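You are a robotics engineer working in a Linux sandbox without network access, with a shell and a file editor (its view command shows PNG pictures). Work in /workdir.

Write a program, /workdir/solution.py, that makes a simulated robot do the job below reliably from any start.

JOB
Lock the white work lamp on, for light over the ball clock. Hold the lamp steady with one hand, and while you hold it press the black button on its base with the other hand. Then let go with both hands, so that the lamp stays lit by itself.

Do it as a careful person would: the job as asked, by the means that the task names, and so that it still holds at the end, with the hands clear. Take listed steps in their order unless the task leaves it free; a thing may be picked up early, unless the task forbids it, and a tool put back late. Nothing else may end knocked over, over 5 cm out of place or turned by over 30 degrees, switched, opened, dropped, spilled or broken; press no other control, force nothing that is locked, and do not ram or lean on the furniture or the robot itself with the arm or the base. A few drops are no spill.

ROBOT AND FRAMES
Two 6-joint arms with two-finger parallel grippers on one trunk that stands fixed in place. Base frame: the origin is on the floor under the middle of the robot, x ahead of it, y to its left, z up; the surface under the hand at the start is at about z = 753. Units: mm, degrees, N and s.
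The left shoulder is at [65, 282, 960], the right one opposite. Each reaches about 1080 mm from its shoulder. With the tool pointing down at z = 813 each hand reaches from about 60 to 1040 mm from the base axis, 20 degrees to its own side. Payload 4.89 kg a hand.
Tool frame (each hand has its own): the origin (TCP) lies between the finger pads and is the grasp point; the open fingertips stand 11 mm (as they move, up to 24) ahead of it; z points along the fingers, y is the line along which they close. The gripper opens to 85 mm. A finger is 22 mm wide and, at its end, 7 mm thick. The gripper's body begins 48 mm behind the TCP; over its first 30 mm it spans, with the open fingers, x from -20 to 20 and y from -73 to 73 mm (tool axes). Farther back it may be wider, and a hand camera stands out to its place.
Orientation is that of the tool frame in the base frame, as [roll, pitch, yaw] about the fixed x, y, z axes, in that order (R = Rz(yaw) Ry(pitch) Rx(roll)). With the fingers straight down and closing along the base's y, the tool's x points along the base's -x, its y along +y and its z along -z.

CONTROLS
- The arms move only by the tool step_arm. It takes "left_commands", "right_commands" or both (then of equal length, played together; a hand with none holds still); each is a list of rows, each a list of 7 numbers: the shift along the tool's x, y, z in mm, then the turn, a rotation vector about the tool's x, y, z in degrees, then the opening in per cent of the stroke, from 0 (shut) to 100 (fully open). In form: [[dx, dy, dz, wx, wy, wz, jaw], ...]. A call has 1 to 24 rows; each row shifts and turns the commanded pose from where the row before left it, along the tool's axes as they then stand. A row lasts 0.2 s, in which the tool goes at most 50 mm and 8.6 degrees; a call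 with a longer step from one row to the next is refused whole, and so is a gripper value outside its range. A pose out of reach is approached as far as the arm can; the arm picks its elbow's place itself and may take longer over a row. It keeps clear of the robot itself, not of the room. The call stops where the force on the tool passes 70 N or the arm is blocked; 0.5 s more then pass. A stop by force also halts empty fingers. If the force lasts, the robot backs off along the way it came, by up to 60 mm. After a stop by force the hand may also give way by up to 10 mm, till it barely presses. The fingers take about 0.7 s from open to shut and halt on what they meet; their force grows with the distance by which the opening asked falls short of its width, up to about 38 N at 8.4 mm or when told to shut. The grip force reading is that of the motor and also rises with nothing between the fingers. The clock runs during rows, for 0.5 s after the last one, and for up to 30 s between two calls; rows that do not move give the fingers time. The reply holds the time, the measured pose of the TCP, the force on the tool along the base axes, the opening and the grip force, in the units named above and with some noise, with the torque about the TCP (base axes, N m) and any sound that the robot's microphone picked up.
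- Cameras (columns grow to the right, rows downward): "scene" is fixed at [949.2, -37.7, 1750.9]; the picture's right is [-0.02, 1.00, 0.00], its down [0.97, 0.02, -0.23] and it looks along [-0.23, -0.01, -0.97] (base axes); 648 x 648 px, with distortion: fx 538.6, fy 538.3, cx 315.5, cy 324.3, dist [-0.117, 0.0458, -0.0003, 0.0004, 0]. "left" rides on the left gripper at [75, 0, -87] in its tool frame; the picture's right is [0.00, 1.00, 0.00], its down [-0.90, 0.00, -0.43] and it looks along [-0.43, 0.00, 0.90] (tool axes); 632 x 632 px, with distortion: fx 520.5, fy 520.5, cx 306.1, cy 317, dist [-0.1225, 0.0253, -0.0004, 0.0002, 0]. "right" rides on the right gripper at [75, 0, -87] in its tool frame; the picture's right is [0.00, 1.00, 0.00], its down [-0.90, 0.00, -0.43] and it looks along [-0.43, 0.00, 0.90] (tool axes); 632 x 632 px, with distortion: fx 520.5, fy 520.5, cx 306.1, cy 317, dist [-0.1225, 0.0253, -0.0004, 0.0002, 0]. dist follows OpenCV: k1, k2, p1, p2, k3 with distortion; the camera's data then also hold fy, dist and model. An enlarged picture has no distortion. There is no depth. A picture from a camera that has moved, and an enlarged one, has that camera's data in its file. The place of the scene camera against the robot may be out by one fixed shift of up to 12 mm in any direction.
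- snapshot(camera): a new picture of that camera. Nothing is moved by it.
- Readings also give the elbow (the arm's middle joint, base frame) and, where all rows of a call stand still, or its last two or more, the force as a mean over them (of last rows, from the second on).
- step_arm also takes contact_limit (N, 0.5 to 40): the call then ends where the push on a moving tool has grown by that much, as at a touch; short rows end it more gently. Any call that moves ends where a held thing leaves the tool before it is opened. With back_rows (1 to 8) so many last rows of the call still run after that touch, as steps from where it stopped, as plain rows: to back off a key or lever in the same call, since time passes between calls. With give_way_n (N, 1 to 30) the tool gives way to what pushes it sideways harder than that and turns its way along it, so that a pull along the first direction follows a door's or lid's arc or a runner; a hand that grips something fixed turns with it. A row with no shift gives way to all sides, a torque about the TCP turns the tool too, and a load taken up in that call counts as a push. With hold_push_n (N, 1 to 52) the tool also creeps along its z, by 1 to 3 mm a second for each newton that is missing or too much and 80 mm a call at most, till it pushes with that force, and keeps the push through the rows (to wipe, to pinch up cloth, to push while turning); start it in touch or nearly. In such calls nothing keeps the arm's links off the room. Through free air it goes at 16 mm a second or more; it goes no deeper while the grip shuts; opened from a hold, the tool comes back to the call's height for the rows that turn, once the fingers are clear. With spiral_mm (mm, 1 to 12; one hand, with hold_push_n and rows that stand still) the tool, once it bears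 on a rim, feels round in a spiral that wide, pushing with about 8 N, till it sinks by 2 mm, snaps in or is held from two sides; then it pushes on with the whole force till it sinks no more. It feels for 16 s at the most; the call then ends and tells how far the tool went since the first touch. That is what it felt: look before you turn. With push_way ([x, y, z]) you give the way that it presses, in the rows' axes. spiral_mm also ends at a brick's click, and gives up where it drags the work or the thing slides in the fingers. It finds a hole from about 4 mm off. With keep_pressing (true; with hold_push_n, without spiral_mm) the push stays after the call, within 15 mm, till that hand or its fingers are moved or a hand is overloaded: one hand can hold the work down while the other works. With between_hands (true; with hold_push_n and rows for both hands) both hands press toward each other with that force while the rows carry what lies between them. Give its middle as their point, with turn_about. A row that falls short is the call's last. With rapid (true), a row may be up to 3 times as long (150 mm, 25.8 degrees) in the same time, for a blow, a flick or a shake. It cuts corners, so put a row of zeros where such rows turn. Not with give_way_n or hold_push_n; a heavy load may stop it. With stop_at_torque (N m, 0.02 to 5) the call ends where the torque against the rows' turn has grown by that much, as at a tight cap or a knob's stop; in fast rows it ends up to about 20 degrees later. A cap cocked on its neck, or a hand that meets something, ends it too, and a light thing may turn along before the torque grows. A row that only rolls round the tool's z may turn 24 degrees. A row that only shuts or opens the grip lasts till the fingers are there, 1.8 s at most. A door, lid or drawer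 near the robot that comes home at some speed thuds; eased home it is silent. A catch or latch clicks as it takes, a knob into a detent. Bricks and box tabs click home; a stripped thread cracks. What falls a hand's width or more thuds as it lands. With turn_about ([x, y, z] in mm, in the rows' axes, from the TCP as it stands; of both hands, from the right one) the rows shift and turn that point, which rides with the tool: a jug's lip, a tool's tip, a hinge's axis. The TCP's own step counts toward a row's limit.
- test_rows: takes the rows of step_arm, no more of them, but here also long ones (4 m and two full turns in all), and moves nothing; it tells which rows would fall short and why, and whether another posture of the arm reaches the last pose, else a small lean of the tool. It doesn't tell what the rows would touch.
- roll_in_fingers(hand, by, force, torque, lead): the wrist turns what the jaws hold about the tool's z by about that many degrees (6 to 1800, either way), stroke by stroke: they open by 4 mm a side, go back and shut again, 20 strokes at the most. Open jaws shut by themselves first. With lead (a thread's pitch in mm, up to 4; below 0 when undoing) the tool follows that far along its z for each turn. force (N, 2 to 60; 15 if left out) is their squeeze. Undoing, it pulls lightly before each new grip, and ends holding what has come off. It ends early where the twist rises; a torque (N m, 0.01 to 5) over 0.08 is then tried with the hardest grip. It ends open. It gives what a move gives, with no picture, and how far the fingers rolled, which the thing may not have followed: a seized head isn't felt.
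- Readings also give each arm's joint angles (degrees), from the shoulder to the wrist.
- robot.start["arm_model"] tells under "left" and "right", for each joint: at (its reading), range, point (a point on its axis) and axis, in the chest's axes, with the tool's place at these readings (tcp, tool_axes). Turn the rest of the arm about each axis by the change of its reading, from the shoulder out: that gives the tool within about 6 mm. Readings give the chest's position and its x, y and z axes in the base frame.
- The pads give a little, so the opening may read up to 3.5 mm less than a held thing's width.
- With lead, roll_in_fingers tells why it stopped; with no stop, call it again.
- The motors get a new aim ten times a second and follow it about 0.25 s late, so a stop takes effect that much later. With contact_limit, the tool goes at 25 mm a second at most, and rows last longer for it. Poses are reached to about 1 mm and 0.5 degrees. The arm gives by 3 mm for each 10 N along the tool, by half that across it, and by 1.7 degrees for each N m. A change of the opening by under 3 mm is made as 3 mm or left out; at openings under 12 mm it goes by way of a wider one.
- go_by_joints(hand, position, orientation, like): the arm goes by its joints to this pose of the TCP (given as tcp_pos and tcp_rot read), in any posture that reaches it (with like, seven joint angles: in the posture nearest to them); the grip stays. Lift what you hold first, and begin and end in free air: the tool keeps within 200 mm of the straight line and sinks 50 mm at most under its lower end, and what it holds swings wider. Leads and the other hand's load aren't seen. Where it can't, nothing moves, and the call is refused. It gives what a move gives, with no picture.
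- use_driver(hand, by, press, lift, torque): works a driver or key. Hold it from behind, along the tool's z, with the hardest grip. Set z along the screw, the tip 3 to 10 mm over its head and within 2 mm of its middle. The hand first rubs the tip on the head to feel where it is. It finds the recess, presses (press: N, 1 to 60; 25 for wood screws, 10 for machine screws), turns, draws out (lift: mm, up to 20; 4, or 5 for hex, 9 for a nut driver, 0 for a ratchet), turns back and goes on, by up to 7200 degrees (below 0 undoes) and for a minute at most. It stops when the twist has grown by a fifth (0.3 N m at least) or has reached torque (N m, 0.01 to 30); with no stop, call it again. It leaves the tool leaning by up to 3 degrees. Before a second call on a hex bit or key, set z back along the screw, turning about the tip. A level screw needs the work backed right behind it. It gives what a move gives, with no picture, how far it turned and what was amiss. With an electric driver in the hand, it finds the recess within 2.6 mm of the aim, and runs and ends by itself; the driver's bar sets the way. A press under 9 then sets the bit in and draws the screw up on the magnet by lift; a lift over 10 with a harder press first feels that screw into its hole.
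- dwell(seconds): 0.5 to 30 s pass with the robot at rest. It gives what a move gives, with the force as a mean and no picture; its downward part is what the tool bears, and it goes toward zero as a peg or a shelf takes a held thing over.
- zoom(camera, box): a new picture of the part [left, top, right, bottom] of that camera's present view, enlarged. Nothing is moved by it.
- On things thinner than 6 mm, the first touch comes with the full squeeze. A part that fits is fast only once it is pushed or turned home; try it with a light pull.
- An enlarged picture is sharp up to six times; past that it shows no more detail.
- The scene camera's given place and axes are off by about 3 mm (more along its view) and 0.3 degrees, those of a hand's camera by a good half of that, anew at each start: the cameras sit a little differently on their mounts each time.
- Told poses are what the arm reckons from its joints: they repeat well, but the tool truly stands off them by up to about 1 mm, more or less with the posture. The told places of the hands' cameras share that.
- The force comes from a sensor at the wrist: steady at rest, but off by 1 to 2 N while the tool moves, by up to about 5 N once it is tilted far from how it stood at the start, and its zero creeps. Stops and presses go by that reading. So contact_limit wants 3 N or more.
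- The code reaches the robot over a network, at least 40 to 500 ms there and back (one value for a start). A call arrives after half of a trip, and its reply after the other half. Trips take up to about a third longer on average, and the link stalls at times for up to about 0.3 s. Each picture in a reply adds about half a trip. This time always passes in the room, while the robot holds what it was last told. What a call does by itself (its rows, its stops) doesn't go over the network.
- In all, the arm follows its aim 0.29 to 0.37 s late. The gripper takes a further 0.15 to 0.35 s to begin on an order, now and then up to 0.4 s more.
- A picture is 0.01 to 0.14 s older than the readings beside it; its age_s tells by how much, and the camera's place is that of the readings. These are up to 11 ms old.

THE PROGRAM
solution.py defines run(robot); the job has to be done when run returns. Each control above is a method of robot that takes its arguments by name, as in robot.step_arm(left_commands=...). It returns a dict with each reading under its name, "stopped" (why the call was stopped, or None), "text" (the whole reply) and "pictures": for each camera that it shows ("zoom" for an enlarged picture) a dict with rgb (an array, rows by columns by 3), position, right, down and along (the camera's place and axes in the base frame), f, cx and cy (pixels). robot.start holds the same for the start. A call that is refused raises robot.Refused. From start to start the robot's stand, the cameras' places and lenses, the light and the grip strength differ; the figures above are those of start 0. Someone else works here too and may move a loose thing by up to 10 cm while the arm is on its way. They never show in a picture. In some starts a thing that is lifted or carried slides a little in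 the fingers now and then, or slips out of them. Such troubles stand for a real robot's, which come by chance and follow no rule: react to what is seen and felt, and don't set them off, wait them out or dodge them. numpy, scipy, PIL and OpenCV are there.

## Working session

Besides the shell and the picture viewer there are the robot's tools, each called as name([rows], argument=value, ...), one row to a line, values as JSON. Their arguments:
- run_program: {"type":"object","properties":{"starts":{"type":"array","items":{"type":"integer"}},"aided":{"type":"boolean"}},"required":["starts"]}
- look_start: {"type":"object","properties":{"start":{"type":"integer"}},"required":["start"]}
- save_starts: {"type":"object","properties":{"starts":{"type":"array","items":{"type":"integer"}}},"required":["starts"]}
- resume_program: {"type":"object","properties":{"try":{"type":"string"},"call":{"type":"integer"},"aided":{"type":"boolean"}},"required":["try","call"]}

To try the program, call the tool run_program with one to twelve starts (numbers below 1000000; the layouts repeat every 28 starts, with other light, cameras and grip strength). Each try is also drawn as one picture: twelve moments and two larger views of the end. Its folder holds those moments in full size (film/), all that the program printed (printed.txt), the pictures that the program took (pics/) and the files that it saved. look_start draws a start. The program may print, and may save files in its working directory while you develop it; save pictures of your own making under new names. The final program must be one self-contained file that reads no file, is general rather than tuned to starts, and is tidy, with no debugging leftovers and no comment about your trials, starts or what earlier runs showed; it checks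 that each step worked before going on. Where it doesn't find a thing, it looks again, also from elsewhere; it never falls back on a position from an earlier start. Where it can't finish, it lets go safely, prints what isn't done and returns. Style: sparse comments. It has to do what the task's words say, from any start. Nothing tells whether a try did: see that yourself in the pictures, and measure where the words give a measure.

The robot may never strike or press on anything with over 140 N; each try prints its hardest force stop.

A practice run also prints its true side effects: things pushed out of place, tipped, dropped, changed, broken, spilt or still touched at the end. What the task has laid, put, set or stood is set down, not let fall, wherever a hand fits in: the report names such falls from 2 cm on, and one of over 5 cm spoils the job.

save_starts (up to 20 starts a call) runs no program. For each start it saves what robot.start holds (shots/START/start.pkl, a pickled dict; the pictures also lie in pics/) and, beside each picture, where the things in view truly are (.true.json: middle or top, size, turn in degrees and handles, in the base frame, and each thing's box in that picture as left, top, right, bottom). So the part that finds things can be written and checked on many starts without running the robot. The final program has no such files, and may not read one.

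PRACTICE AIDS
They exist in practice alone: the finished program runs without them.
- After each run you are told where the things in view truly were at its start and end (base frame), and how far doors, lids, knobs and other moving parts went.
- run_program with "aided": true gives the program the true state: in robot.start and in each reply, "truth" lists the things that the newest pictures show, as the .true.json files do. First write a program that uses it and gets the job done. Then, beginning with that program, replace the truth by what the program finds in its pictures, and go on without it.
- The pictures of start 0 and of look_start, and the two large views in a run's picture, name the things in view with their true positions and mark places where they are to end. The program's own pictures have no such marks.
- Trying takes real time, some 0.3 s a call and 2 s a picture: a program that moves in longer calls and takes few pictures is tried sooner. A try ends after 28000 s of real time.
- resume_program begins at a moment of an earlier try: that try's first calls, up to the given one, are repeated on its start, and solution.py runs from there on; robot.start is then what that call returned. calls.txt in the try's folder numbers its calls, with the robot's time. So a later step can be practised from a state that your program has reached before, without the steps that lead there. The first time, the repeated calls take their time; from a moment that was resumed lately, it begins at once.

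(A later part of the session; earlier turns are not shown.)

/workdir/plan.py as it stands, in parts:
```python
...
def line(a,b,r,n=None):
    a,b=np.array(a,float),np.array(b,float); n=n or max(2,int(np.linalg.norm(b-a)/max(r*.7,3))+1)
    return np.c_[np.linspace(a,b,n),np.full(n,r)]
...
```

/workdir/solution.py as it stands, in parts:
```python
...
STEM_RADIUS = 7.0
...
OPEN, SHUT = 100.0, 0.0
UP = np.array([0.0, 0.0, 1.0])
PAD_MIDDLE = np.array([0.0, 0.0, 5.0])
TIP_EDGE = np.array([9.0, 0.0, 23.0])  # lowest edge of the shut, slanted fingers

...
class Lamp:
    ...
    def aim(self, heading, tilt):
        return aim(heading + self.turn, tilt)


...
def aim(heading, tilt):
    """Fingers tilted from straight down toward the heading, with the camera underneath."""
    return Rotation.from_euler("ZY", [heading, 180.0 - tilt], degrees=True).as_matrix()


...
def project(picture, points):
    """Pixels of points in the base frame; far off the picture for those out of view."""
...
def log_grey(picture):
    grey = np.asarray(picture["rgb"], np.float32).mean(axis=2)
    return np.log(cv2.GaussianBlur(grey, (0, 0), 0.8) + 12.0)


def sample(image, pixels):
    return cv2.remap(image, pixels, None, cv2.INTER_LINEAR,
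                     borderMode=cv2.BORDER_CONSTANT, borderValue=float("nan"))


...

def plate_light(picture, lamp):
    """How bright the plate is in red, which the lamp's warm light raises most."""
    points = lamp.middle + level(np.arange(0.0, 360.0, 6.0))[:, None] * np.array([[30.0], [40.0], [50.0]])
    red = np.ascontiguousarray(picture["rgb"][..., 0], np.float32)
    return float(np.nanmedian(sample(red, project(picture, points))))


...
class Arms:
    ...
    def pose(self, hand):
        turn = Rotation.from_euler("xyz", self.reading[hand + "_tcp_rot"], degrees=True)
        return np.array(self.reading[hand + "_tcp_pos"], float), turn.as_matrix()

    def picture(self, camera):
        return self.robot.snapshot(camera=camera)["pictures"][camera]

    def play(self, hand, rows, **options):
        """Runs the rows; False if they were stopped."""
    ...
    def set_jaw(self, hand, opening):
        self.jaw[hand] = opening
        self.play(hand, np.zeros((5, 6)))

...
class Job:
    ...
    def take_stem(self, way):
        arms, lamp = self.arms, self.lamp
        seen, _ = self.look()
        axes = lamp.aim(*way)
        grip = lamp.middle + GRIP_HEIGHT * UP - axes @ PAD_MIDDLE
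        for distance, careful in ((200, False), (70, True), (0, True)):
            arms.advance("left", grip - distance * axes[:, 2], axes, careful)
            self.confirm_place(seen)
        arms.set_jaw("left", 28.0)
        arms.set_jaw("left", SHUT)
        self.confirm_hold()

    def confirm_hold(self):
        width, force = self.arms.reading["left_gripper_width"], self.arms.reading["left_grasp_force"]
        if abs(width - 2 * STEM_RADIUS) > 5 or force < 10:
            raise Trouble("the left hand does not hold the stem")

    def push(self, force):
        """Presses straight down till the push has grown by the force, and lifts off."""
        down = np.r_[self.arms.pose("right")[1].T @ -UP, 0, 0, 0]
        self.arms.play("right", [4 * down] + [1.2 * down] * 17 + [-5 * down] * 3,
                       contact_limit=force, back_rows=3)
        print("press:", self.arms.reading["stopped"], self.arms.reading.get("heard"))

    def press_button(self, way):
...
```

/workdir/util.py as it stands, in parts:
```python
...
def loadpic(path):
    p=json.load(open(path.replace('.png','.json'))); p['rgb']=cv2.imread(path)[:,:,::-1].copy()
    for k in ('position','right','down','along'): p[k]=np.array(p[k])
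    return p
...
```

run_program(starts=[0,19,20,17])

```text
start 0: the program ran to its end; ended at 72 s after 36 calls; force stops 0; side effects: none; picture: runs/005_start0/film.png
truly, at the start (base frame, mm): work lamp middle [820.0, 9.0, 955.0], turned -90.0 degrees; work lamp button middle [873.0, -27.0, 790.0], slid to -0.0 (shut 0.0, open 2.0); soldering iron middle [640.0, -265.0, 787.0], turned 0.0 degrees; soldering station switch middle [650.0, -411.0, 818.0], turned to -9.0 degrees (shut -9.0, open 9.0); teal jumper wire middle [714.0, 197.0, 755.0]; white jumper wire middle [705.0, 187.0, 756.0]; ping pong ball middle [720.0, 400.0, 751.0], turned -80.0 degrees; blue jumper wire middle [702.0, 191.0, 753.0]; yellow jumper wire middle [701.0, 194.0, 749.0]; ping pong ball middle [765.0, 258.0, 755.0], turned -104.0 degrees; white jumper wire middle [796.0, 234.0, 776.0]; purple jumper wire middle [797.0, 231.0, 775.0]; soldering station middle [715.0, -375.0, 797.0], turned -90.0 degrees; orange jumper wire middle [799.0, 234.0, 773.0]; ping pong ball middle [753.0, 208.0, 755.0], turned -104.0 degrees; blue dish middle [615.0, 400.0, 731.0], turned -90.0 degrees
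truly, at the end (base frame, mm): work lamp middle [823.0, 8.0, 955.0], turned -88.0 degrees; work lamp button middle [877.0, -27.0, 790.0], slid to -0.0 (shut 0.0, open 2.0); soldering iron middle [640.0, -265.0, 787.0], turned 0.0 degrees; soldering station switch middle [650.0, -411.0, 818.0], turned to -9.0 degrees (shut -9.0, open 9.0); teal jumper wire middle [714.0, 197.0, 755.0]; white jumper wire middle [705.0, 187.0, 756.0]; ping pong ball middle [720.0, 400.0, 751.0], turned -80.0 degrees; blue jumper wire middle [702.0, 191.0, 753.0]; yellow jumper wire middle [701.0, 194.0, 749.0]; ping pong ball middle [765.0, 258.0, 755.0], turned -104.0 degrees; white jumper wire middle [796.0, 234.0, 776.0]; purple jumper wire middle [797.0, 231.0, 775.0]; orange jumper wire middle [799.0, 234.0, 773.0]; ping pong ball middle [753.0, 208.0, 755.0], turned -104.0 degrees; soldering station middle [715.0, -375.0, 797.0], turned -90.0 degrees; blue dish middle [615.0, 400.0, 731.0], turned -90.0 degrees
truly, parts that move: work lamp button slides from 0 (shut) to 2 (open) mm: -0 at the start, -0 to -0 on the way, -0 at the end; soldering station switch turns from -9 (shut) to 9 (open) degrees: -9 at the start, -9 to -9 on the way, -9 at the end; temperature dial turns from -70 (shut) to 70 (open) degrees: -70 at the start, -70 to -70 on the way, -70 at the end; hour button slides from 0 (shut) to 1 (open) mm: -0 at the start, -0 to -0 on the way, -0 at the end; minute button slides from 0 (shut) to 1 (open) mm: -0 at the start, -0 to -0 on the way, -0 at the end
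lit? 67.853515625 67.853515625
press: None click
light 93.9140625 235.3984375 Lamp(middle=array([894.68876194,   8.27209875, 784.57190439]), yaw=np.float64(1.0)) Lamp(middle=array([896.30132208,   9.28864226, 781.34112859]), yaw=np.float64(0.25))
lit? 67.853515625 218.43115234375
Done: the lamp stays lit by itself and both hands are clear.

start 19: the program ran to its end; ended at 74 s after 36 calls; force stops 0; side effects: none; picture: runs/005_start19/film.png
truly, at the start (base frame, mm): work lamp middle [870.0, 9.0, 955.0], turned -90.0 degrees; work lamp button middle [923.0, -27.0, 790.0], slid to -0.0 (shut 0.0, open 2.0); soldering station switch middle [700.0, -411.0, 818.0], turned to -9.0 degrees (shut -9.0, open 9.0); soldering station middle [765.0, -375.0, 797.0], turned -90.0 degrees; temperature dial middle [698.0, -395.0, 779.0], turned to -70.0 degrees (shut -70.0, open 70.0); charger's sprung contact middle [715.0, -452.0, 784.0], slid to -0.0 (shut 0.0, open 3.0); soldering iron middle [690.0, -265.0, 787.0], turned 0.0 degrees; soldering iron cord middle [589.0, -386.0, 760.0]; cell charger middle [740.0, -475.0, 770.0], turned -90.0 degrees; iron rest middle [700.0, -265.0, 775.0], turned -90.0 degrees; soldering station plug middle [918.0, -364.0, 841.0], turned -90.0 degrees; white jumper wire middle [755.0, 187.0, 756.0]; blue jumper wire middle [752.0, 191.0, 753.0]; yellow jumper wire middle [751.0, 194.0, 749.0]; teal jumper wire middle [764.0, 197.0, 755.0]; charger plug middle [918.0, -468.0, 841.0], turned -90.0 degrees
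truly, at the end (base frame, mm): work lamp middle [871.0, 9.0, 955.0], turned -90.0 degrees; work lamp button middle [924.0, -27.0, 790.0], slid to -0.0 (shut 0.0, open 2.0); soldering station switch middle [700.0, -411.0, 818.0], turned to -9.0 degrees (shut -9.0, open 9.0); soldering station middle [765.0, -375.0, 797.0], turned -90.0 degrees; temperature dial middle [698.0, -395.0, 779.0], turned to -70.0 degrees (shut -70.0, open 70.0); charger's sprung contact middle [715.0, -452.0, 784.0], slid to -0.0 (shut 0.0, open 3.0); soldering iron middle [690.0, -265.0, 787.0], turned 0.0 degrees; soldering iron cord middle [589.0, -386.0, 760.0]; cell charger middle [740.0, -475.0, 770.0], turned -90.0 degrees; iron rest middle [700.0, -265.0, 775.0], turned -90.0 degrees; white jumper wire middle [755.0, 187.0, 756.0]; soldering station plug middle [918.0, -364.0, 841.0], turned -90.0 degrees; blue jumper wire middle [752.0, 191.0, 753.0]; yellow jumper wire middle [751.0, 194.0, 749.0]; teal jumper wire middle [764.0, 197.0, 755.0]; charger plug middle [918.0, -468.0, 841.0], turned -90.0 degrees
truly, parts that move: work lamp button slides from 0 (shut) to 2 (open) mm: -0 at the start, -0 to -0 on the way, -0 at the end; soldering station switch turns from -9 (shut) to 9 (open) degrees: -9 at the start, -9 to -9 on the way, -9 at the end; temperature dial turns from -70 (shut) to 70 (open) degrees: -70 at the start, -70 to -70 on the way, -70 at the end; charger's sprung contact slides from 0 (shut) to 3 (open) mm: -0 at the start, -0 to -0 on the way, -0 at the end; hour button slides from 0 (shut) to 1 (open) mm: -0 at the start, -0 to -0 on the way, -0 at the end; minute button slides from 0 (shut) to 1 (open) mm: -0 at the start, -0 to -0 on the way, -0 at the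 end; clock socket switch turns from -9 (shut) to 9 (open) degrees: 9 at the start, 9 to 9 on the way, 9 at the end
lit? 61.5146484375 61.5146484375
press: None click
light 73.021484375 199.06396484375 Lamp(middle=array([944.03467794,  10.22984973, 783.33087097]), yaw=np.float64(0.5)) Lamp(middle=array([941.73312748,  10.90275731, 785.37974115]), yaw=np.float64(0.25))
lit? 61.5146484375 202.59375
Done: the lamp stays lit by itself and both hands are clear.

start 20: the program ran to its end; ended at 76 s after 38 calls; force stops 0; side effects: none; picture: runs/005_start20/film.png
truly, at the start (base frame, mm): work lamp middle [920.0, 9.0, 955.0], turned -90.0 degrees; work lamp button middle [973.0, -27.0, 790.0], slid to -0.0 (shut 0.0, open 2.0); green carrier board middle [645.0, -155.0, 757.0], turned -86.0 degrees; soldering iron middle [740.0, -265.0, 787.0], turned 0.0 degrees; soldering iron cord middle [639.0, -386.0, 760.0]; bare copper lead middle [705.0, -130.0, 754.0], turned -70.0 degrees; iron rest middle [750.0, -265.0, 775.0], turned -90.0 degrees; soldering station switch middle [750.0, -411.0, 818.0], turned to -9.0 degrees (shut -9.0, open 9.0); brass wool pot middle [765.0, -185.0, 763.0], turned -90.0 degrees; temperature dial middle [748.0, -395.0, 779.0], turned to -70.0 degrees (shut -70.0, open 70.0); sleeve offcut middle [722.0, -40.0, 757.0], turned -98.0 degrees; offcut tin middle [735.0, -45.0, 761.0], turned -84.0 degrees; sleeve offcut middle [735.0, -45.0, 757.0], turned -84.0 degrees; white jumper wire middle [805.0, 187.0, 756.0]; sleeve offcut middle [748.0, -50.0, 757.0], turned -70.0 degrees; blue jumper wire middle [802.0, 191.0, 753.0]
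truly, at the end (base frame, mm): work lamp middle [920.0, 9.0, 955.0], turned -90.0 degrees; work lamp button middle [973.0, -27.0, 790.0], slid to -0.0 (shut 0.0, open 2.0); green carrier board middle [645.0, -155.0, 757.0], turned -86.0 degrees; soldering iron middle [740.0, -265.0, 787.0], turned 0.0 degrees; soldering iron cord middle [639.0, -386.0, 760.0]; bare copper lead middle [705.0, -130.0, 754.0], turned -70.0 degrees; iron rest middle [750.0, -265.0, 775.0], turned -90.0 degrees; soldering station switch middle [750.0, -411.0, 818.0], turned to -9.0 degrees (shut -9.0, open 9.0); brass wool pot middle [765.0, -185.0, 763.0], turned -90.0 degrees; temperature dial middle [748.0, -395.0, 779.0], turned to -70.0 degrees (shut -70.0, open 70.0); sleeve offcut middle [722.0, -40.0, 757.0], turned -98.0 degrees; offcut tin middle [735.0, -45.0, 761.0], turned -84.0 degrees; sleeve offcut middle [735.0, -45.0, 757.0], turned -84.0 degrees; white jumper wire middle [805.0, 187.0, 756.0]; sleeve offcut middle [748.0, -50.0, 757.0], turned -70.0 degrees; blue jumper wire middle [802.0, 191.0, 753.0]
truly, parts that move: work lamp button slides from 0 (shut) to 2 (open) mm: -0 at the start, -0 to -0 on the way, -0 at the end; soldering station switch turns from -9 (shut) to 9 (open) degrees: -9 at the start, -9 to -9 on the way, -9 at the end; temperature dial turns from -70 (shut) to 70 (open) degrees: -70 at the start, -70 to -70 on the way, -70 at the end; hour button slides from 0 (shut) to 1 (open) mm: -0 at the start, -0 to -0 on the way, -0 at the end; minute button slides from 0 (shut) to 1 (open) mm: -0 at the start, -0 to -0 on the way, -0 at the end
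lit? 76.98193359375 76.98193359375
press: None click
light 105.4892578125 244.5703125 Lamp(middle=array([988.02152263,   9.525505  , 787.93094137]), yaw=np.float64(-0.5)) Lamp(middle=array([992.21900027,  10.49088616, 785.52371701]), yaw=np.float64(0.5))
lit? 76.98193359375 254.4130859375
Done: the lamp stays lit by itself and both hands are clear.

start 17: the program ran to its end; ended at 85 s after 34 calls; force stops 0; side effects: none; picture: runs/005_start17/film.png
truly, at the start (base frame, mm): work lamp middle [870.0, 9.0, 955.0], turned -90.0 degrees; work lamp button middle [923.0, -27.0, 790.0], slid to -0.0 (shut 0.0, open 2.0); soldering station switch middle [700.0, -411.0, 818.0], turned to -9.0 degrees (shut -9.0, open 9.0); soldering iron middle [690.0, -265.0, 787.0], turned 0.0 degrees; soldering station middle [765.0, -375.0, 797.0], turned -90.0 degrees; temperature dial middle [698.0, -395.0, 779.0], turned to -70.0 degrees (shut -70.0, open 70.0); iron rest middle [700.0, -265.0, 775.0], turned -90.0 degrees; soldering iron cord middle [589.0, -386.0, 760.0]; charger's sprung contact middle [715.0, -452.0, 784.0], slid to -0.0 (shut 0.0, open 3.0); brass wool pot middle [715.0, -185.0, 763.0], turned -90.0 degrees; green carrier board middle [595.0, -155.0, 757.0], turned -86.0 degrees; clock mains adapter middle [913.0, -232.0, 841.0], turned -90.0 degrees; bare copper lead middle [655.0, -130.0, 754.0], turned -70.0 degrees; soldering station plug middle [918.0, -364.0, 841.0], turned -90.0 degrees; cell charger middle [740.0, -475.0, 770.0], turned -90.0 degrees; clock socket switch middle [925.0, -298.0, 842.0], turned to 9.0 degrees (shut -9.0, open 9.0)
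truly, at the end (base frame, mm): work lamp middle [870.0, 9.0, 955.0], turned -90.0 degrees; work lamp button middle [923.0, -27.0, 790.0], slid to -0.0 (shut 0.0, open 2.0); soldering station switch middle [700.0, -411.0, 818.0], turned to -9.0 degrees (shut -9.0, open 9.0); soldering iron middle [690.0, -265.0, 787.0], turned 0.0 degrees; soldering station middle [765.0, -375.0, 797.0], turned -90.0 degrees; temperature dial middle [698.0, -395.0, 779.0], turned to -70.0 degrees (shut -70.0, open 70.0); iron rest middle [700.0, -265.0, 775.0], turned -90.0 degrees; soldering iron cord middle [589.0, -386.0, 760.0]; charger's sprung contact middle [715.0, -452.0, 784.0], slid to -0.0 (shut 0.0, open 3.0); brass wool pot middle [715.0, -185.0, 763.0], turned -90.0 degrees; green carrier board middle [595.0, -155.0, 757.0], turned -86.0 degrees; clock mains adapter middle [913.0, -232.0, 841.0], turned -90.0 degrees; bare copper lead middle [655.0, -130.0, 754.0], turned -70.0 degrees; soldering station plug middle [918.0, -364.0, 841.0], turned -90.0 degrees; cell charger middle [740.0, -475.0, 770.0], turned -90.0 degrees; clock socket switch middle [925.0, -298.0, 842.0], turned to 9.0 degrees (shut -9.0, open 9.0)
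truly, parts that move: work lamp button slides from 0 (shut) to 2 (open) mm: -0 at the start, -0 to -0 on the way, -0 at the end; soldering station switch turns from -9 (shut) to 9 (open) degrees: -9 at the start, -9 to -9 on the way, -9 at the end; temperature dial turns from -70 (shut) to 70 (open) degrees: -70 at the start, -70 to -70 on the way, -70 at the end; charger's sprung contact slides from 0 (shut) to 3 (open) mm: -0 at the start, -0 to -0 on the way, -0 at the end; clock socket switch turns from -9 (shut) to 9 (open) degrees: 9 at the start, 9 to 9 on the way, 9 at the end; hour button slides from 0 (shut) to 1 (open) mm: -0 at the start, -0 to -0 on the way, -0 at the end; minute button slides from 0 (shut) to 1 (open) mm: -0 at the start, -0 to -0 on the way, -0 at the end
lit? 79.681640625 79.681640625
press: None click
light 105.03125 254.09375 Lamp(middle=array([940.87180456,  11.16570914, 782.98161705]), yaw=np.float64(-0.5)) Lamp(middle=array([941.39898205,  11.60152698, 784.57578607]), yaw=np.float64(0.25))
lit? 79.681640625 250.359375
Done: the lamp stays lit by itself and both hands are clear.
```

```bash
cd /workdir; python - <<'E'
s=open('solution.py').read()
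s=s.replace('''def plate_light(''','''def mirror_offset(picture, line, across, inner, outer, reach):
    """How far across from a line a mirror pair of edges is centred, and how clear it is."""
    step = 0.1
    span = round((outer + reach) / step)
    offsets = np.arange(-span - 5, span + 6) * step
    grey = sample(log_grey(picture), project(picture, line[:, None] + offsets[:, None] * across))
    edges = np.nan_to_num(np.tanh(abs(grey[:, 10:] - grey[:, :-10]) / 0.3))
    shifts = np.arange(-round(reach / step), round(reach / step) + 1)
    halves = np.arange(round(inner / step), round(outer / step) + 1)
    fits = np.array([np.sqrt(edges[:, span + k - halves] * edges[:, span + k + halves]).mean() for k in shifts])
    return shifts[fits.argmax()] * step, fits.max()


def stem_off_centre(picture, position, axes, width):
    """How far along the tool's y the stem stands from midway between the fingers."""
    across = axes[:, 1]
    pads = position + np.linspace([PAD_HALF_WIDTH, 0, -8], [PAD_HALF_WIDTH, 0, 16], 25) @ axes.T
    stem = position + axes @ PAD_MIDDLE + np.linspace(-50, 30, 60)[:, None] * UP
    fingers_at, fingers_fit = mirror_offset(picture, pads, across, width / 2 - 3, width / 2 + 14, 5)
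    stem_at, stem_fit = mirror_offset(picture, stem, across, STEM_RADIUS - 0.6, STEM_RADIUS + 0.6, 8)
    print("stem", stem_at, stem_fit, "fingers", fingers_at, fingers_fit, width)
    return stem_at - fingers_at if min(stem_fit, fingers_fit) > 0.1 else None


def plate_light(''')
s=s.replace("TIP_EDGE =","PAD_HALF_WIDTH = 11.0\nTIP_EDGE =")
s=s.replace('''        arms.set_jaw("left", 28.0)
        arms.set_jaw("left", SHUT)
''','''        arms.set_jaw("left", 45.0)
        self.centre_on_stem()
        arms.set_jaw("left", 24.0)
        arms.set_jaw("left", SHUT)
''')
s=s.replace('''    def confirm_hold(self):''','''    def centre_on_stem(self):
        """Evens the gaps on both sides, so that the shutting fingers leave the lamp in place."""
        arms = self.arms
        for _ in range(3):
            offset = stem_off_centre(arms.picture("left"), *arms.pose("left"), arms.reading["left_gripper_width"])
            if offset is not None and abs(offset) < 0.6:
                return
            if offset is not None:
                arms.play("left", [[0, offset, 0, 0, 0, 0], np.zeros(6)])

    def confirm_hold(self):''')
s=s.replace('''        self.arms.play("right", [4 * down] + [1.2 * down] * 17 + [-5 * down] * 3,
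                       contact_limit=force, back_rows=3)
        print("press:", self.arms.reading["stopped"], self.arms.reading.get("heard"))
''','''        self.arms.play("right", [4 * down] + [1.0 * down] * 23, contact_limit=force)
        print("press:", {k: v for k, v in self.arms.reading.items() if k in ("text", "stopped")})
        self.confirm_hold()
        self.arms.play("right", [-4 * down] * 5)
''')
open('solution.py','w').write(s)
E
python - <<'E'
from util import *
import solution as S
p=loadpic('runs/004_start1/pics/015_left.png')
print(S.stem_off_centre(p,np.array([990.0,13.1,954.4]),S.aim(-55,70),20.6))
E
```

```text
stem 0.8 0.50885206 fingers 0.1 0.39724493 20.6
0.7000000000000001
```

run_program(starts=[0,19,30])

```text
start 0: the program ran to its end; ended at 76 s after 40 calls; force stops 0; side effects: none; picture: runs/006_start0/film.png
truly, at the start (base frame, mm): work lamp middle [820.0, 9.0, 955.0], turned -90.0 degrees; work lamp button middle [873.0, -27.0, 790.0], slid to -0.0 (shut 0.0, open 2.0); soldering iron middle [640.0, -265.0, 787.0], turned 0.0 degrees; soldering station switch middle [650.0, -411.0, 818.0], turned to -9.0 degrees (shut -9.0, open 9.0); teal jumper wire middle [714.0, 197.0, 755.0]; white jumper wire middle [705.0, 187.0, 756.0]; ping pong ball middle [720.0, 400.0, 751.0], turned -80.0 degrees; blue jumper wire middle [702.0, 191.0, 753.0]; yellow jumper wire middle [701.0, 194.0, 749.0]; ping pong ball middle [765.0, 258.0, 755.0], turned -104.0 degrees; white jumper wire middle [796.0, 234.0, 776.0]; purple jumper wire middle [797.0, 231.0, 775.0]; soldering station middle [715.0, -375.0, 797.0], turned -90.0 degrees; orange jumper wire middle [799.0, 234.0, 773.0]; ping pong ball middle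 [753.0, 208.0, 755.0], turned -104.0 degrees; blue dish middle [615.0, 400.0, 731.0], turned -90.0 degrees
truly, at the end (base frame, mm): work lamp middle [820.0, 9.0, 955.0], turned -90.0 degrees; work lamp button middle [873.0, -27.0, 790.0], slid to -0.0 (shut 0.0, open 2.0); soldering iron middle [640.0, -265.0, 787.0], turned 0.0 degrees; soldering station switch middle [650.0, -411.0, 818.0], turned to -9.0 degrees (shut -9.0, open 9.0); teal jumper wire middle [714.0, 197.0, 755.0]; ping pong ball middle [720.0, 400.0, 751.0], turned -80.0 degrees; white jumper wire middle [705.0, 187.0, 756.0]; blue jumper wire middle [702.0, 191.0, 753.0]; ping pong ball middle [765.0, 258.0, 755.0], turned -104.0 degrees; yellow jumper wire middle [701.0, 194.0, 749.0]; white jumper wire middle [796.0, 234.0, 776.0]; purple jumper wire middle [797.0, 231.0, 775.0]; orange jumper wire middle [799.0, 234.0, 773.0]; ping pong ball middle [753.0, 208.0, 755.0], turned -104.0 degrees; blue dish middle [615.0, 400.0, 731.0], turned -90.0 degrees; soldering station middle [715.0, -375.0, 797.0], turned -90.0 degrees
truly, parts that move: work lamp button slides from 0 (shut) to 2 (open) mm: -0 at the start, -0 to 1.7 on the way, -0 at the end; soldering station switch turns from -9 (shut) to 9 (open) degrees: -9 at the start, -9 to -9 on the way, -9 at the end; temperature dial turns from -70 (shut) to 70 (open) degrees: -70 at the start, -70 to -70 on the way, -70 at the end; hour button slides from 0 (shut) to 1 (open) mm: -0 at the start, -0 to -0 on the way, -0 at the end; minute button slides from 0 (shut) to 1 (open) mm: -0 at the start, -0 to -0 on the way, -0 at the end
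lit? 68.0537109375 68.0537109375
stem -0.8 0.67744154 fingers 2.3000000000000003 0.35190475 38.3
stem 2.1 0.68661904 fingers 2.3000000000000003 0.3515708 38.3
press: {'stopped': "stopped in row 14 (right hand): the force on the tool changed by as much as was asked; the commanded pose now lies on the row's line, as far along as the tool got", 'text': "clock: 46.6\nleft_tcp_pos: [891.2, 10.5, 952.4]\nleft_tcp_rot: [179.4, 70.1, 124.4]\nleft_force: [-0.4, -0.8, 2.2]\nleft_moment: [0.4, 0.48, -0.16]\nleft_gripper_width: 12.4\nleft_grasp_force: 37.9\nleft_joint angles: [7.2, 58.5, 0.0, 68.4, 188.6, 45.8, -20.8]\nleft_elbow: [419.1, 367.9, 1181.9]\nright_tcp_pos: [861.8, -29.9, 816.2]\nright_tcp_rot: [179.9, 44.0, -170.1]\nright_force: [0.3, -0.6, 2.8]\nright_moment: [0.1, -0.08, 0.13]\nright_gripper_width: 0.0\nright_grasp_force: 27.9\nright_joint angles: [19.0, 57.6, 0.0, 75.2, 176.5, 96.1, 6.5]\nright_elbow: [397.1, -297.0, 1188.0]\nright joints allow a turn about the tool's z of: [160.0, -180.0]\nchest position: [-0.2, 0.1, 960.2]\nchest axes: [[1.0, 0.0, 0.0001], [0.0, 1.0, 0.0], [-0.0001, 0.0, 1.0]]\nheard: click\nstopped in row 14 (right hand): the force on the tool changed by as much as was asked; the commanded pose now lies on the row's line, as far along as the tool got"}
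light 92.171875 239.64794921875 Lamp(middle=array([891.99351539,   7.25838742, 784.67030939]), yaw=np.float64(-0.5)) Lamp(middle=array([896.19126402,   9.28552553, 781.19470302]), yaw=np.float64(0.0))
lit? 68.0537109375 247.8671875
Done: the lamp stays lit by itself and both hands are clear.

start 19: the program ran to its end; ended at 76 s after 38 calls; force stops 0; side effects: none; picture: runs/006_start19/film.png
truly, at the start (base frame, mm): work lamp middle [870.0, 9.0, 955.0], turned -90.0 degrees; work lamp button middle [923.0, -27.0, 790.0], slid to -0.0 (shut 0.0, open 2.0); soldering station switch middle [700.0, -411.0, 818.0], turned to -9.0 degrees (shut -9.0, open 9.0); soldering station middle [765.0, -375.0, 797.0], turned -90.0 degrees; temperature dial middle [698.0, -395.0, 779.0], turned to -70.0 degrees (shut -70.0, open 70.0); charger's sprung contact middle [715.0, -452.0, 784.0], slid to -0.0 (shut 0.0, open 3.0); soldering iron middle [690.0, -265.0, 787.0], turned 0.0 degrees; soldering iron cord middle [589.0, -386.0, 760.0]; cell charger middle [740.0, -475.0, 770.0], turned -90.0 degrees; iron rest middle [700.0, -265.0, 775.0], turned -90.0 degrees; soldering station plug middle [918.0, -364.0, 841.0], turned -90.0 degrees; white jumper wire middle [755.0, 187.0, 756.0]; blue jumper wire middle [752.0, 191.0, 753.0]; yellow jumper wire middle [751.0, 194.0, 749.0]; teal jumper wire middle [764.0, 197.0, 755.0]; charger plug middle [918.0, -468.0, 841.0], turned -90.0 degrees
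truly, at the end (base frame, mm): work lamp middle [870.0, 9.0, 955.0], turned -90.0 degrees; work lamp button middle [923.0, -27.0, 790.0], slid to -0.0 (shut 0.0, open 2.0); soldering station switch middle [700.0, -411.0, 818.0], turned to -9.0 degrees (shut -9.0, open 9.0); soldering station middle [765.0, -375.0, 797.0], turned -90.0 degrees; temperature dial middle [698.0, -395.0, 779.0], turned to -70.0 degrees (shut -70.0, open 70.0); charger's sprung contact middle [715.0, -452.0, 784.0], slid to -0.0 (shut 0.0, open 3.0); soldering iron middle [690.0, -265.0, 787.0], turned 0.0 degrees; soldering iron cord middle [589.0, -386.0, 760.0]; cell charger middle [740.0, -475.0, 770.0], turned -90.0 degrees; iron rest middle [700.0, -265.0, 775.0], turned -90.0 degrees; white jumper wire middle [755.0, 187.0, 756.0]; soldering station plug middle [918.0, -364.0, 841.0], turned -90.0 degrees; blue jumper wire middle [752.0, 191.0, 753.0]; yellow jumper wire middle [751.0, 194.0, 749.0]; teal jumper wire middle [764.0, 197.0, 755.0]; charger plug middle [918.0, -468.0, 841.0], turned -90.0 degrees
truly, parts that move: work lamp button slides from 0 (shut) to 2 (open) mm: -0 at the start, -0 to 1.5 on the way, -0 at the end; soldering station switch turns from -9 (shut) to 9 (open) degrees: -9 at the start, -9 to -9 on the way, -9 at the end; temperature dial turns from -70 (shut) to 70 (open) degrees: -70 at the start, -70 to -70 on the way, -70 at the end; charger's sprung contact slides from 0 (shut) to 3 (open) mm: -0 at the start, -0 to -0 on the way, -0 at the end; hour button slides from 0 (shut) to 1 (open) mm: -0 at the start, -0 to -0 on the way, -0 at the end; minute button slides from 0 (shut) to 1 (open) mm: -0 at the start, -0 to -0 on the way, -0 at the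 end; clock socket switch turns from -9 (shut) to 9 (open) degrees: 9 at the start, 9 to 9 on the way, 9 at the end
lit? 62.6337890625 62.6337890625
stem 0.6000000000000001 0.36397907 fingers 0.7000000000000001 0.32832944 38.0
press: {'stopped': "stopped in row 13 (right hand): the force on the tool changed by as much as was asked; the commanded pose now lies on the row's line, as far along as the tool got", 'text': "clock: 46.5\nleft_tcp_pos: [938.6, 14.6, 956.7]\nleft_tcp_rot: [179.8, 70.1, 124.7]\nleft_force: [-0.5, -0.9, -1.1]\nleft_moment: [-0.31, -0.18, -0.11]\nleft_gripper_width: 12.7\nleft_grasp_force: 21.5\nleft_joint angles: [6.4, 63.7, 0.0, 56.4, 181.4, 45.0, -21.2]\nleft_elbow: [437.9, 370.8, 1147.9]\nright_tcp_pos: [914.9, -27.5, 815.9]\nright_tcp_rot: [179.6, 44.1, -170.3]\nright_force: [0.7, 0.3, 4.5]\nright_moment: [-0.06, 0.16, 0.04]\nright_gripper_width: 0.0\nright_grasp_force: 12.1\nright_joint angles: [17.8, 63.1, 0.0, 63.2, 170.1, 95.3, 5.9]\nright_elbow: [419.1, -296.9, 1152.1]\nright joints allow a turn about the tool's z of: [170.0, -180.0]\nchest position: [-0.0, -0.1, 960.0]\nchest axes: [[1.0, 0.0, 0.0001], [0.0, 1.0, 0.0], [-0.0001, 0.0, 1.0]]\nheard: click\nstopped in row 13 (right hand): the force on the tool changed by as much as was asked; the commanded pose now lies on the row's line, as far along as the tool got"}
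light 71.423828125 193.89599609375 Lamp(middle=array([943.91100974,  10.24824659, 783.21318495]), yaw=np.float64(0.5)) Lamp(middle=array([941.69870668,  11.02644581, 785.38140733]), yaw=np.float64(0.5))
lit? 62.6337890625 195.19873046875
Done: the lamp stays lit by itself and both hands are clear.

start 30: the program ran to its end; ended at 89 s after 42 calls; force stops 0; side effects: none; picture: runs/006_start30/film.png
truly, at the start (base frame, mm): work lamp middle [870.0, 9.0, 955.0], turned -90.0 degrees; work lamp button middle [923.0, -27.0, 790.0], slid to -0.0 (shut 0.0, open 2.0); soldering iron middle [691.0, -265.0, 787.0], turned 0.0 degrees; soldering station switch middle [700.0, -411.0, 818.0], turned to -9.0 degrees (shut -9.0, open 9.0); ping pong ball middle [770.0, 400.0, 751.0], turned -80.0 degrees; soldering iron cord middle [589.0, -386.0, 760.0]; ping pong ball middle [815.0, 258.0, 755.0], turned -104.0 degrees; white jumper wire middle [846.0, 234.0, 776.0]; purple jumper wire middle [847.0, 231.0, 775.0]; teal jumper wire middle [764.0, 198.0, 755.0]; orange jumper wire middle [849.0, 234.0, 773.0]; white jumper wire middle [755.0, 187.0, 756.0]; blue jumper wire middle [752.0, 191.0, 753.0]; blue dish middle [665.0, 400.0, 731.0], turned -90.0 degrees; yellow jumper wire middle [751.0, 194.0, 749.0]; green jumper wire middle [847.0, 223.0, 772.0]
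truly, at the end (base frame, mm): work lamp middle [870.0, 9.0, 955.0], turned -90.0 degrees; work lamp button middle [924.0, -27.0, 790.0], slid to -0.0 (shut 0.0, open 2.0); soldering iron middle [691.0, -265.0, 787.0], turned 0.0 degrees; soldering station switch middle [700.0, -411.0, 818.0], turned to -9.0 degrees (shut -9.0, open 9.0); ping pong ball middle [770.0, 400.0, 751.0], turned -80.0 degrees; soldering iron cord middle [589.0, -386.0, 760.0]; ping pong ball middle [815.0, 258.0, 755.0], turned -104.0 degrees; white jumper wire middle [846.0, 234.0, 776.0]; purple jumper wire middle [847.0, 231.0, 775.0]; teal jumper wire middle [764.0, 198.0, 755.0]; orange jumper wire middle [849.0, 234.0, 773.0]; white jumper wire middle [755.0, 187.0, 756.0]; blue jumper wire middle [752.0, 191.0, 753.0]; blue dish middle [665.0, 400.0, 731.0], turned -90.0 degrees; yellow jumper wire middle [751.0, 194.0, 749.0]; green jumper wire middle [847.0, 223.0, 772.0]
truly, parts that move: work lamp button slides from 0 (shut) to 2 (open) mm: -0 at the start, -0 to 1.6 on the way, -0 at the end; soldering station switch turns from -9 (shut) to 9 (open) degrees: -9 at the start, -9 to -9 on the way, -9 at the end; hour button slides from 0 (shut) to 1 (open) mm: -0 at the start, -0 to -0 on the way, -0 at the end; minute button slides from 0 (shut) to 1 (open) mm: -0 at the start, -0 to -0 on the way, -0 at the end
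lit? 73.40380859375 73.40380859375
stem 0.6000000000000001 0.2979464 fingers -0.2 0.34149665 38.3
stem 0.6000000000000001 0.2956429 fingers -0.2 0.34094223 38.3
stem -1.1 0.33330986 fingers -0.5 0.34216848 38.3
press: {'stopped': "stopped in row 15 (right hand): the force on the tool changed by as much as was asked; the commanded pose now lies on the row's line, as far along as the tool got", 'text': "clock: 56.0\nleft_tcp_pos: [939.1, 15.8, 955.5]\nleft_tcp_rot: [179.6, 70.0, 124.2]\nleft_force: [3.5, 2.0, 0.8]\nleft_moment: [0.16, 0.21, -0.61]\nleft_gripper_width: 12.8\nleft_grasp_force: 24.7\nleft_joint angles: [6.3, 63.8, 0.0, 56.3, 181.1, 44.7, -21.6]\nleft_elbow: [438.1, 371.1, 1148.1]\nright_tcp_pos: [915.0, -25.7, 814.2]\nright_tcp_rot: [-180.0, 44.1, -169.7]\nright_force: [0.8, 0.1, 3.6]\nright_moment: [-0.01, 0.06, -0.03]\nright_gripper_width: 0.0\nright_grasp_force: 15.2\nright_joint angles: [18.0, 63.4, 0.0, 62.9, 170.1, 95.3, 5.5]\nright_elbow: [419.1, -295.7, 1150.9]\nright joints allow a turn about the tool's z of: [170.0, -180.0]\nchest position: [0.0, -0.0, 959.9]\nchest axes: [[1.0, 0.0, 0.0], [0.0, 1.0, 0.0], [0.0, 0.0, 1.0]]\nheard: click\nstopped in row 15 (right hand): the force on the tool changed by as much as was asked; the commanded pose now lies on the row's line, as far along as the tool got"}
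light 103.626953125 246.1953125 Lamp(middle=array([943.57475824,  11.77868132, 783.2850515 ]), yaw=np.float64(0.5)) Lamp(middle=array([941.0471458 ,  12.06357406, 784.50187805]), yaw=np.float64(0.5))
lit? 73.40380859375 253.14306640625
Done: the lamp stays lit by itself and both hands are clear.
```

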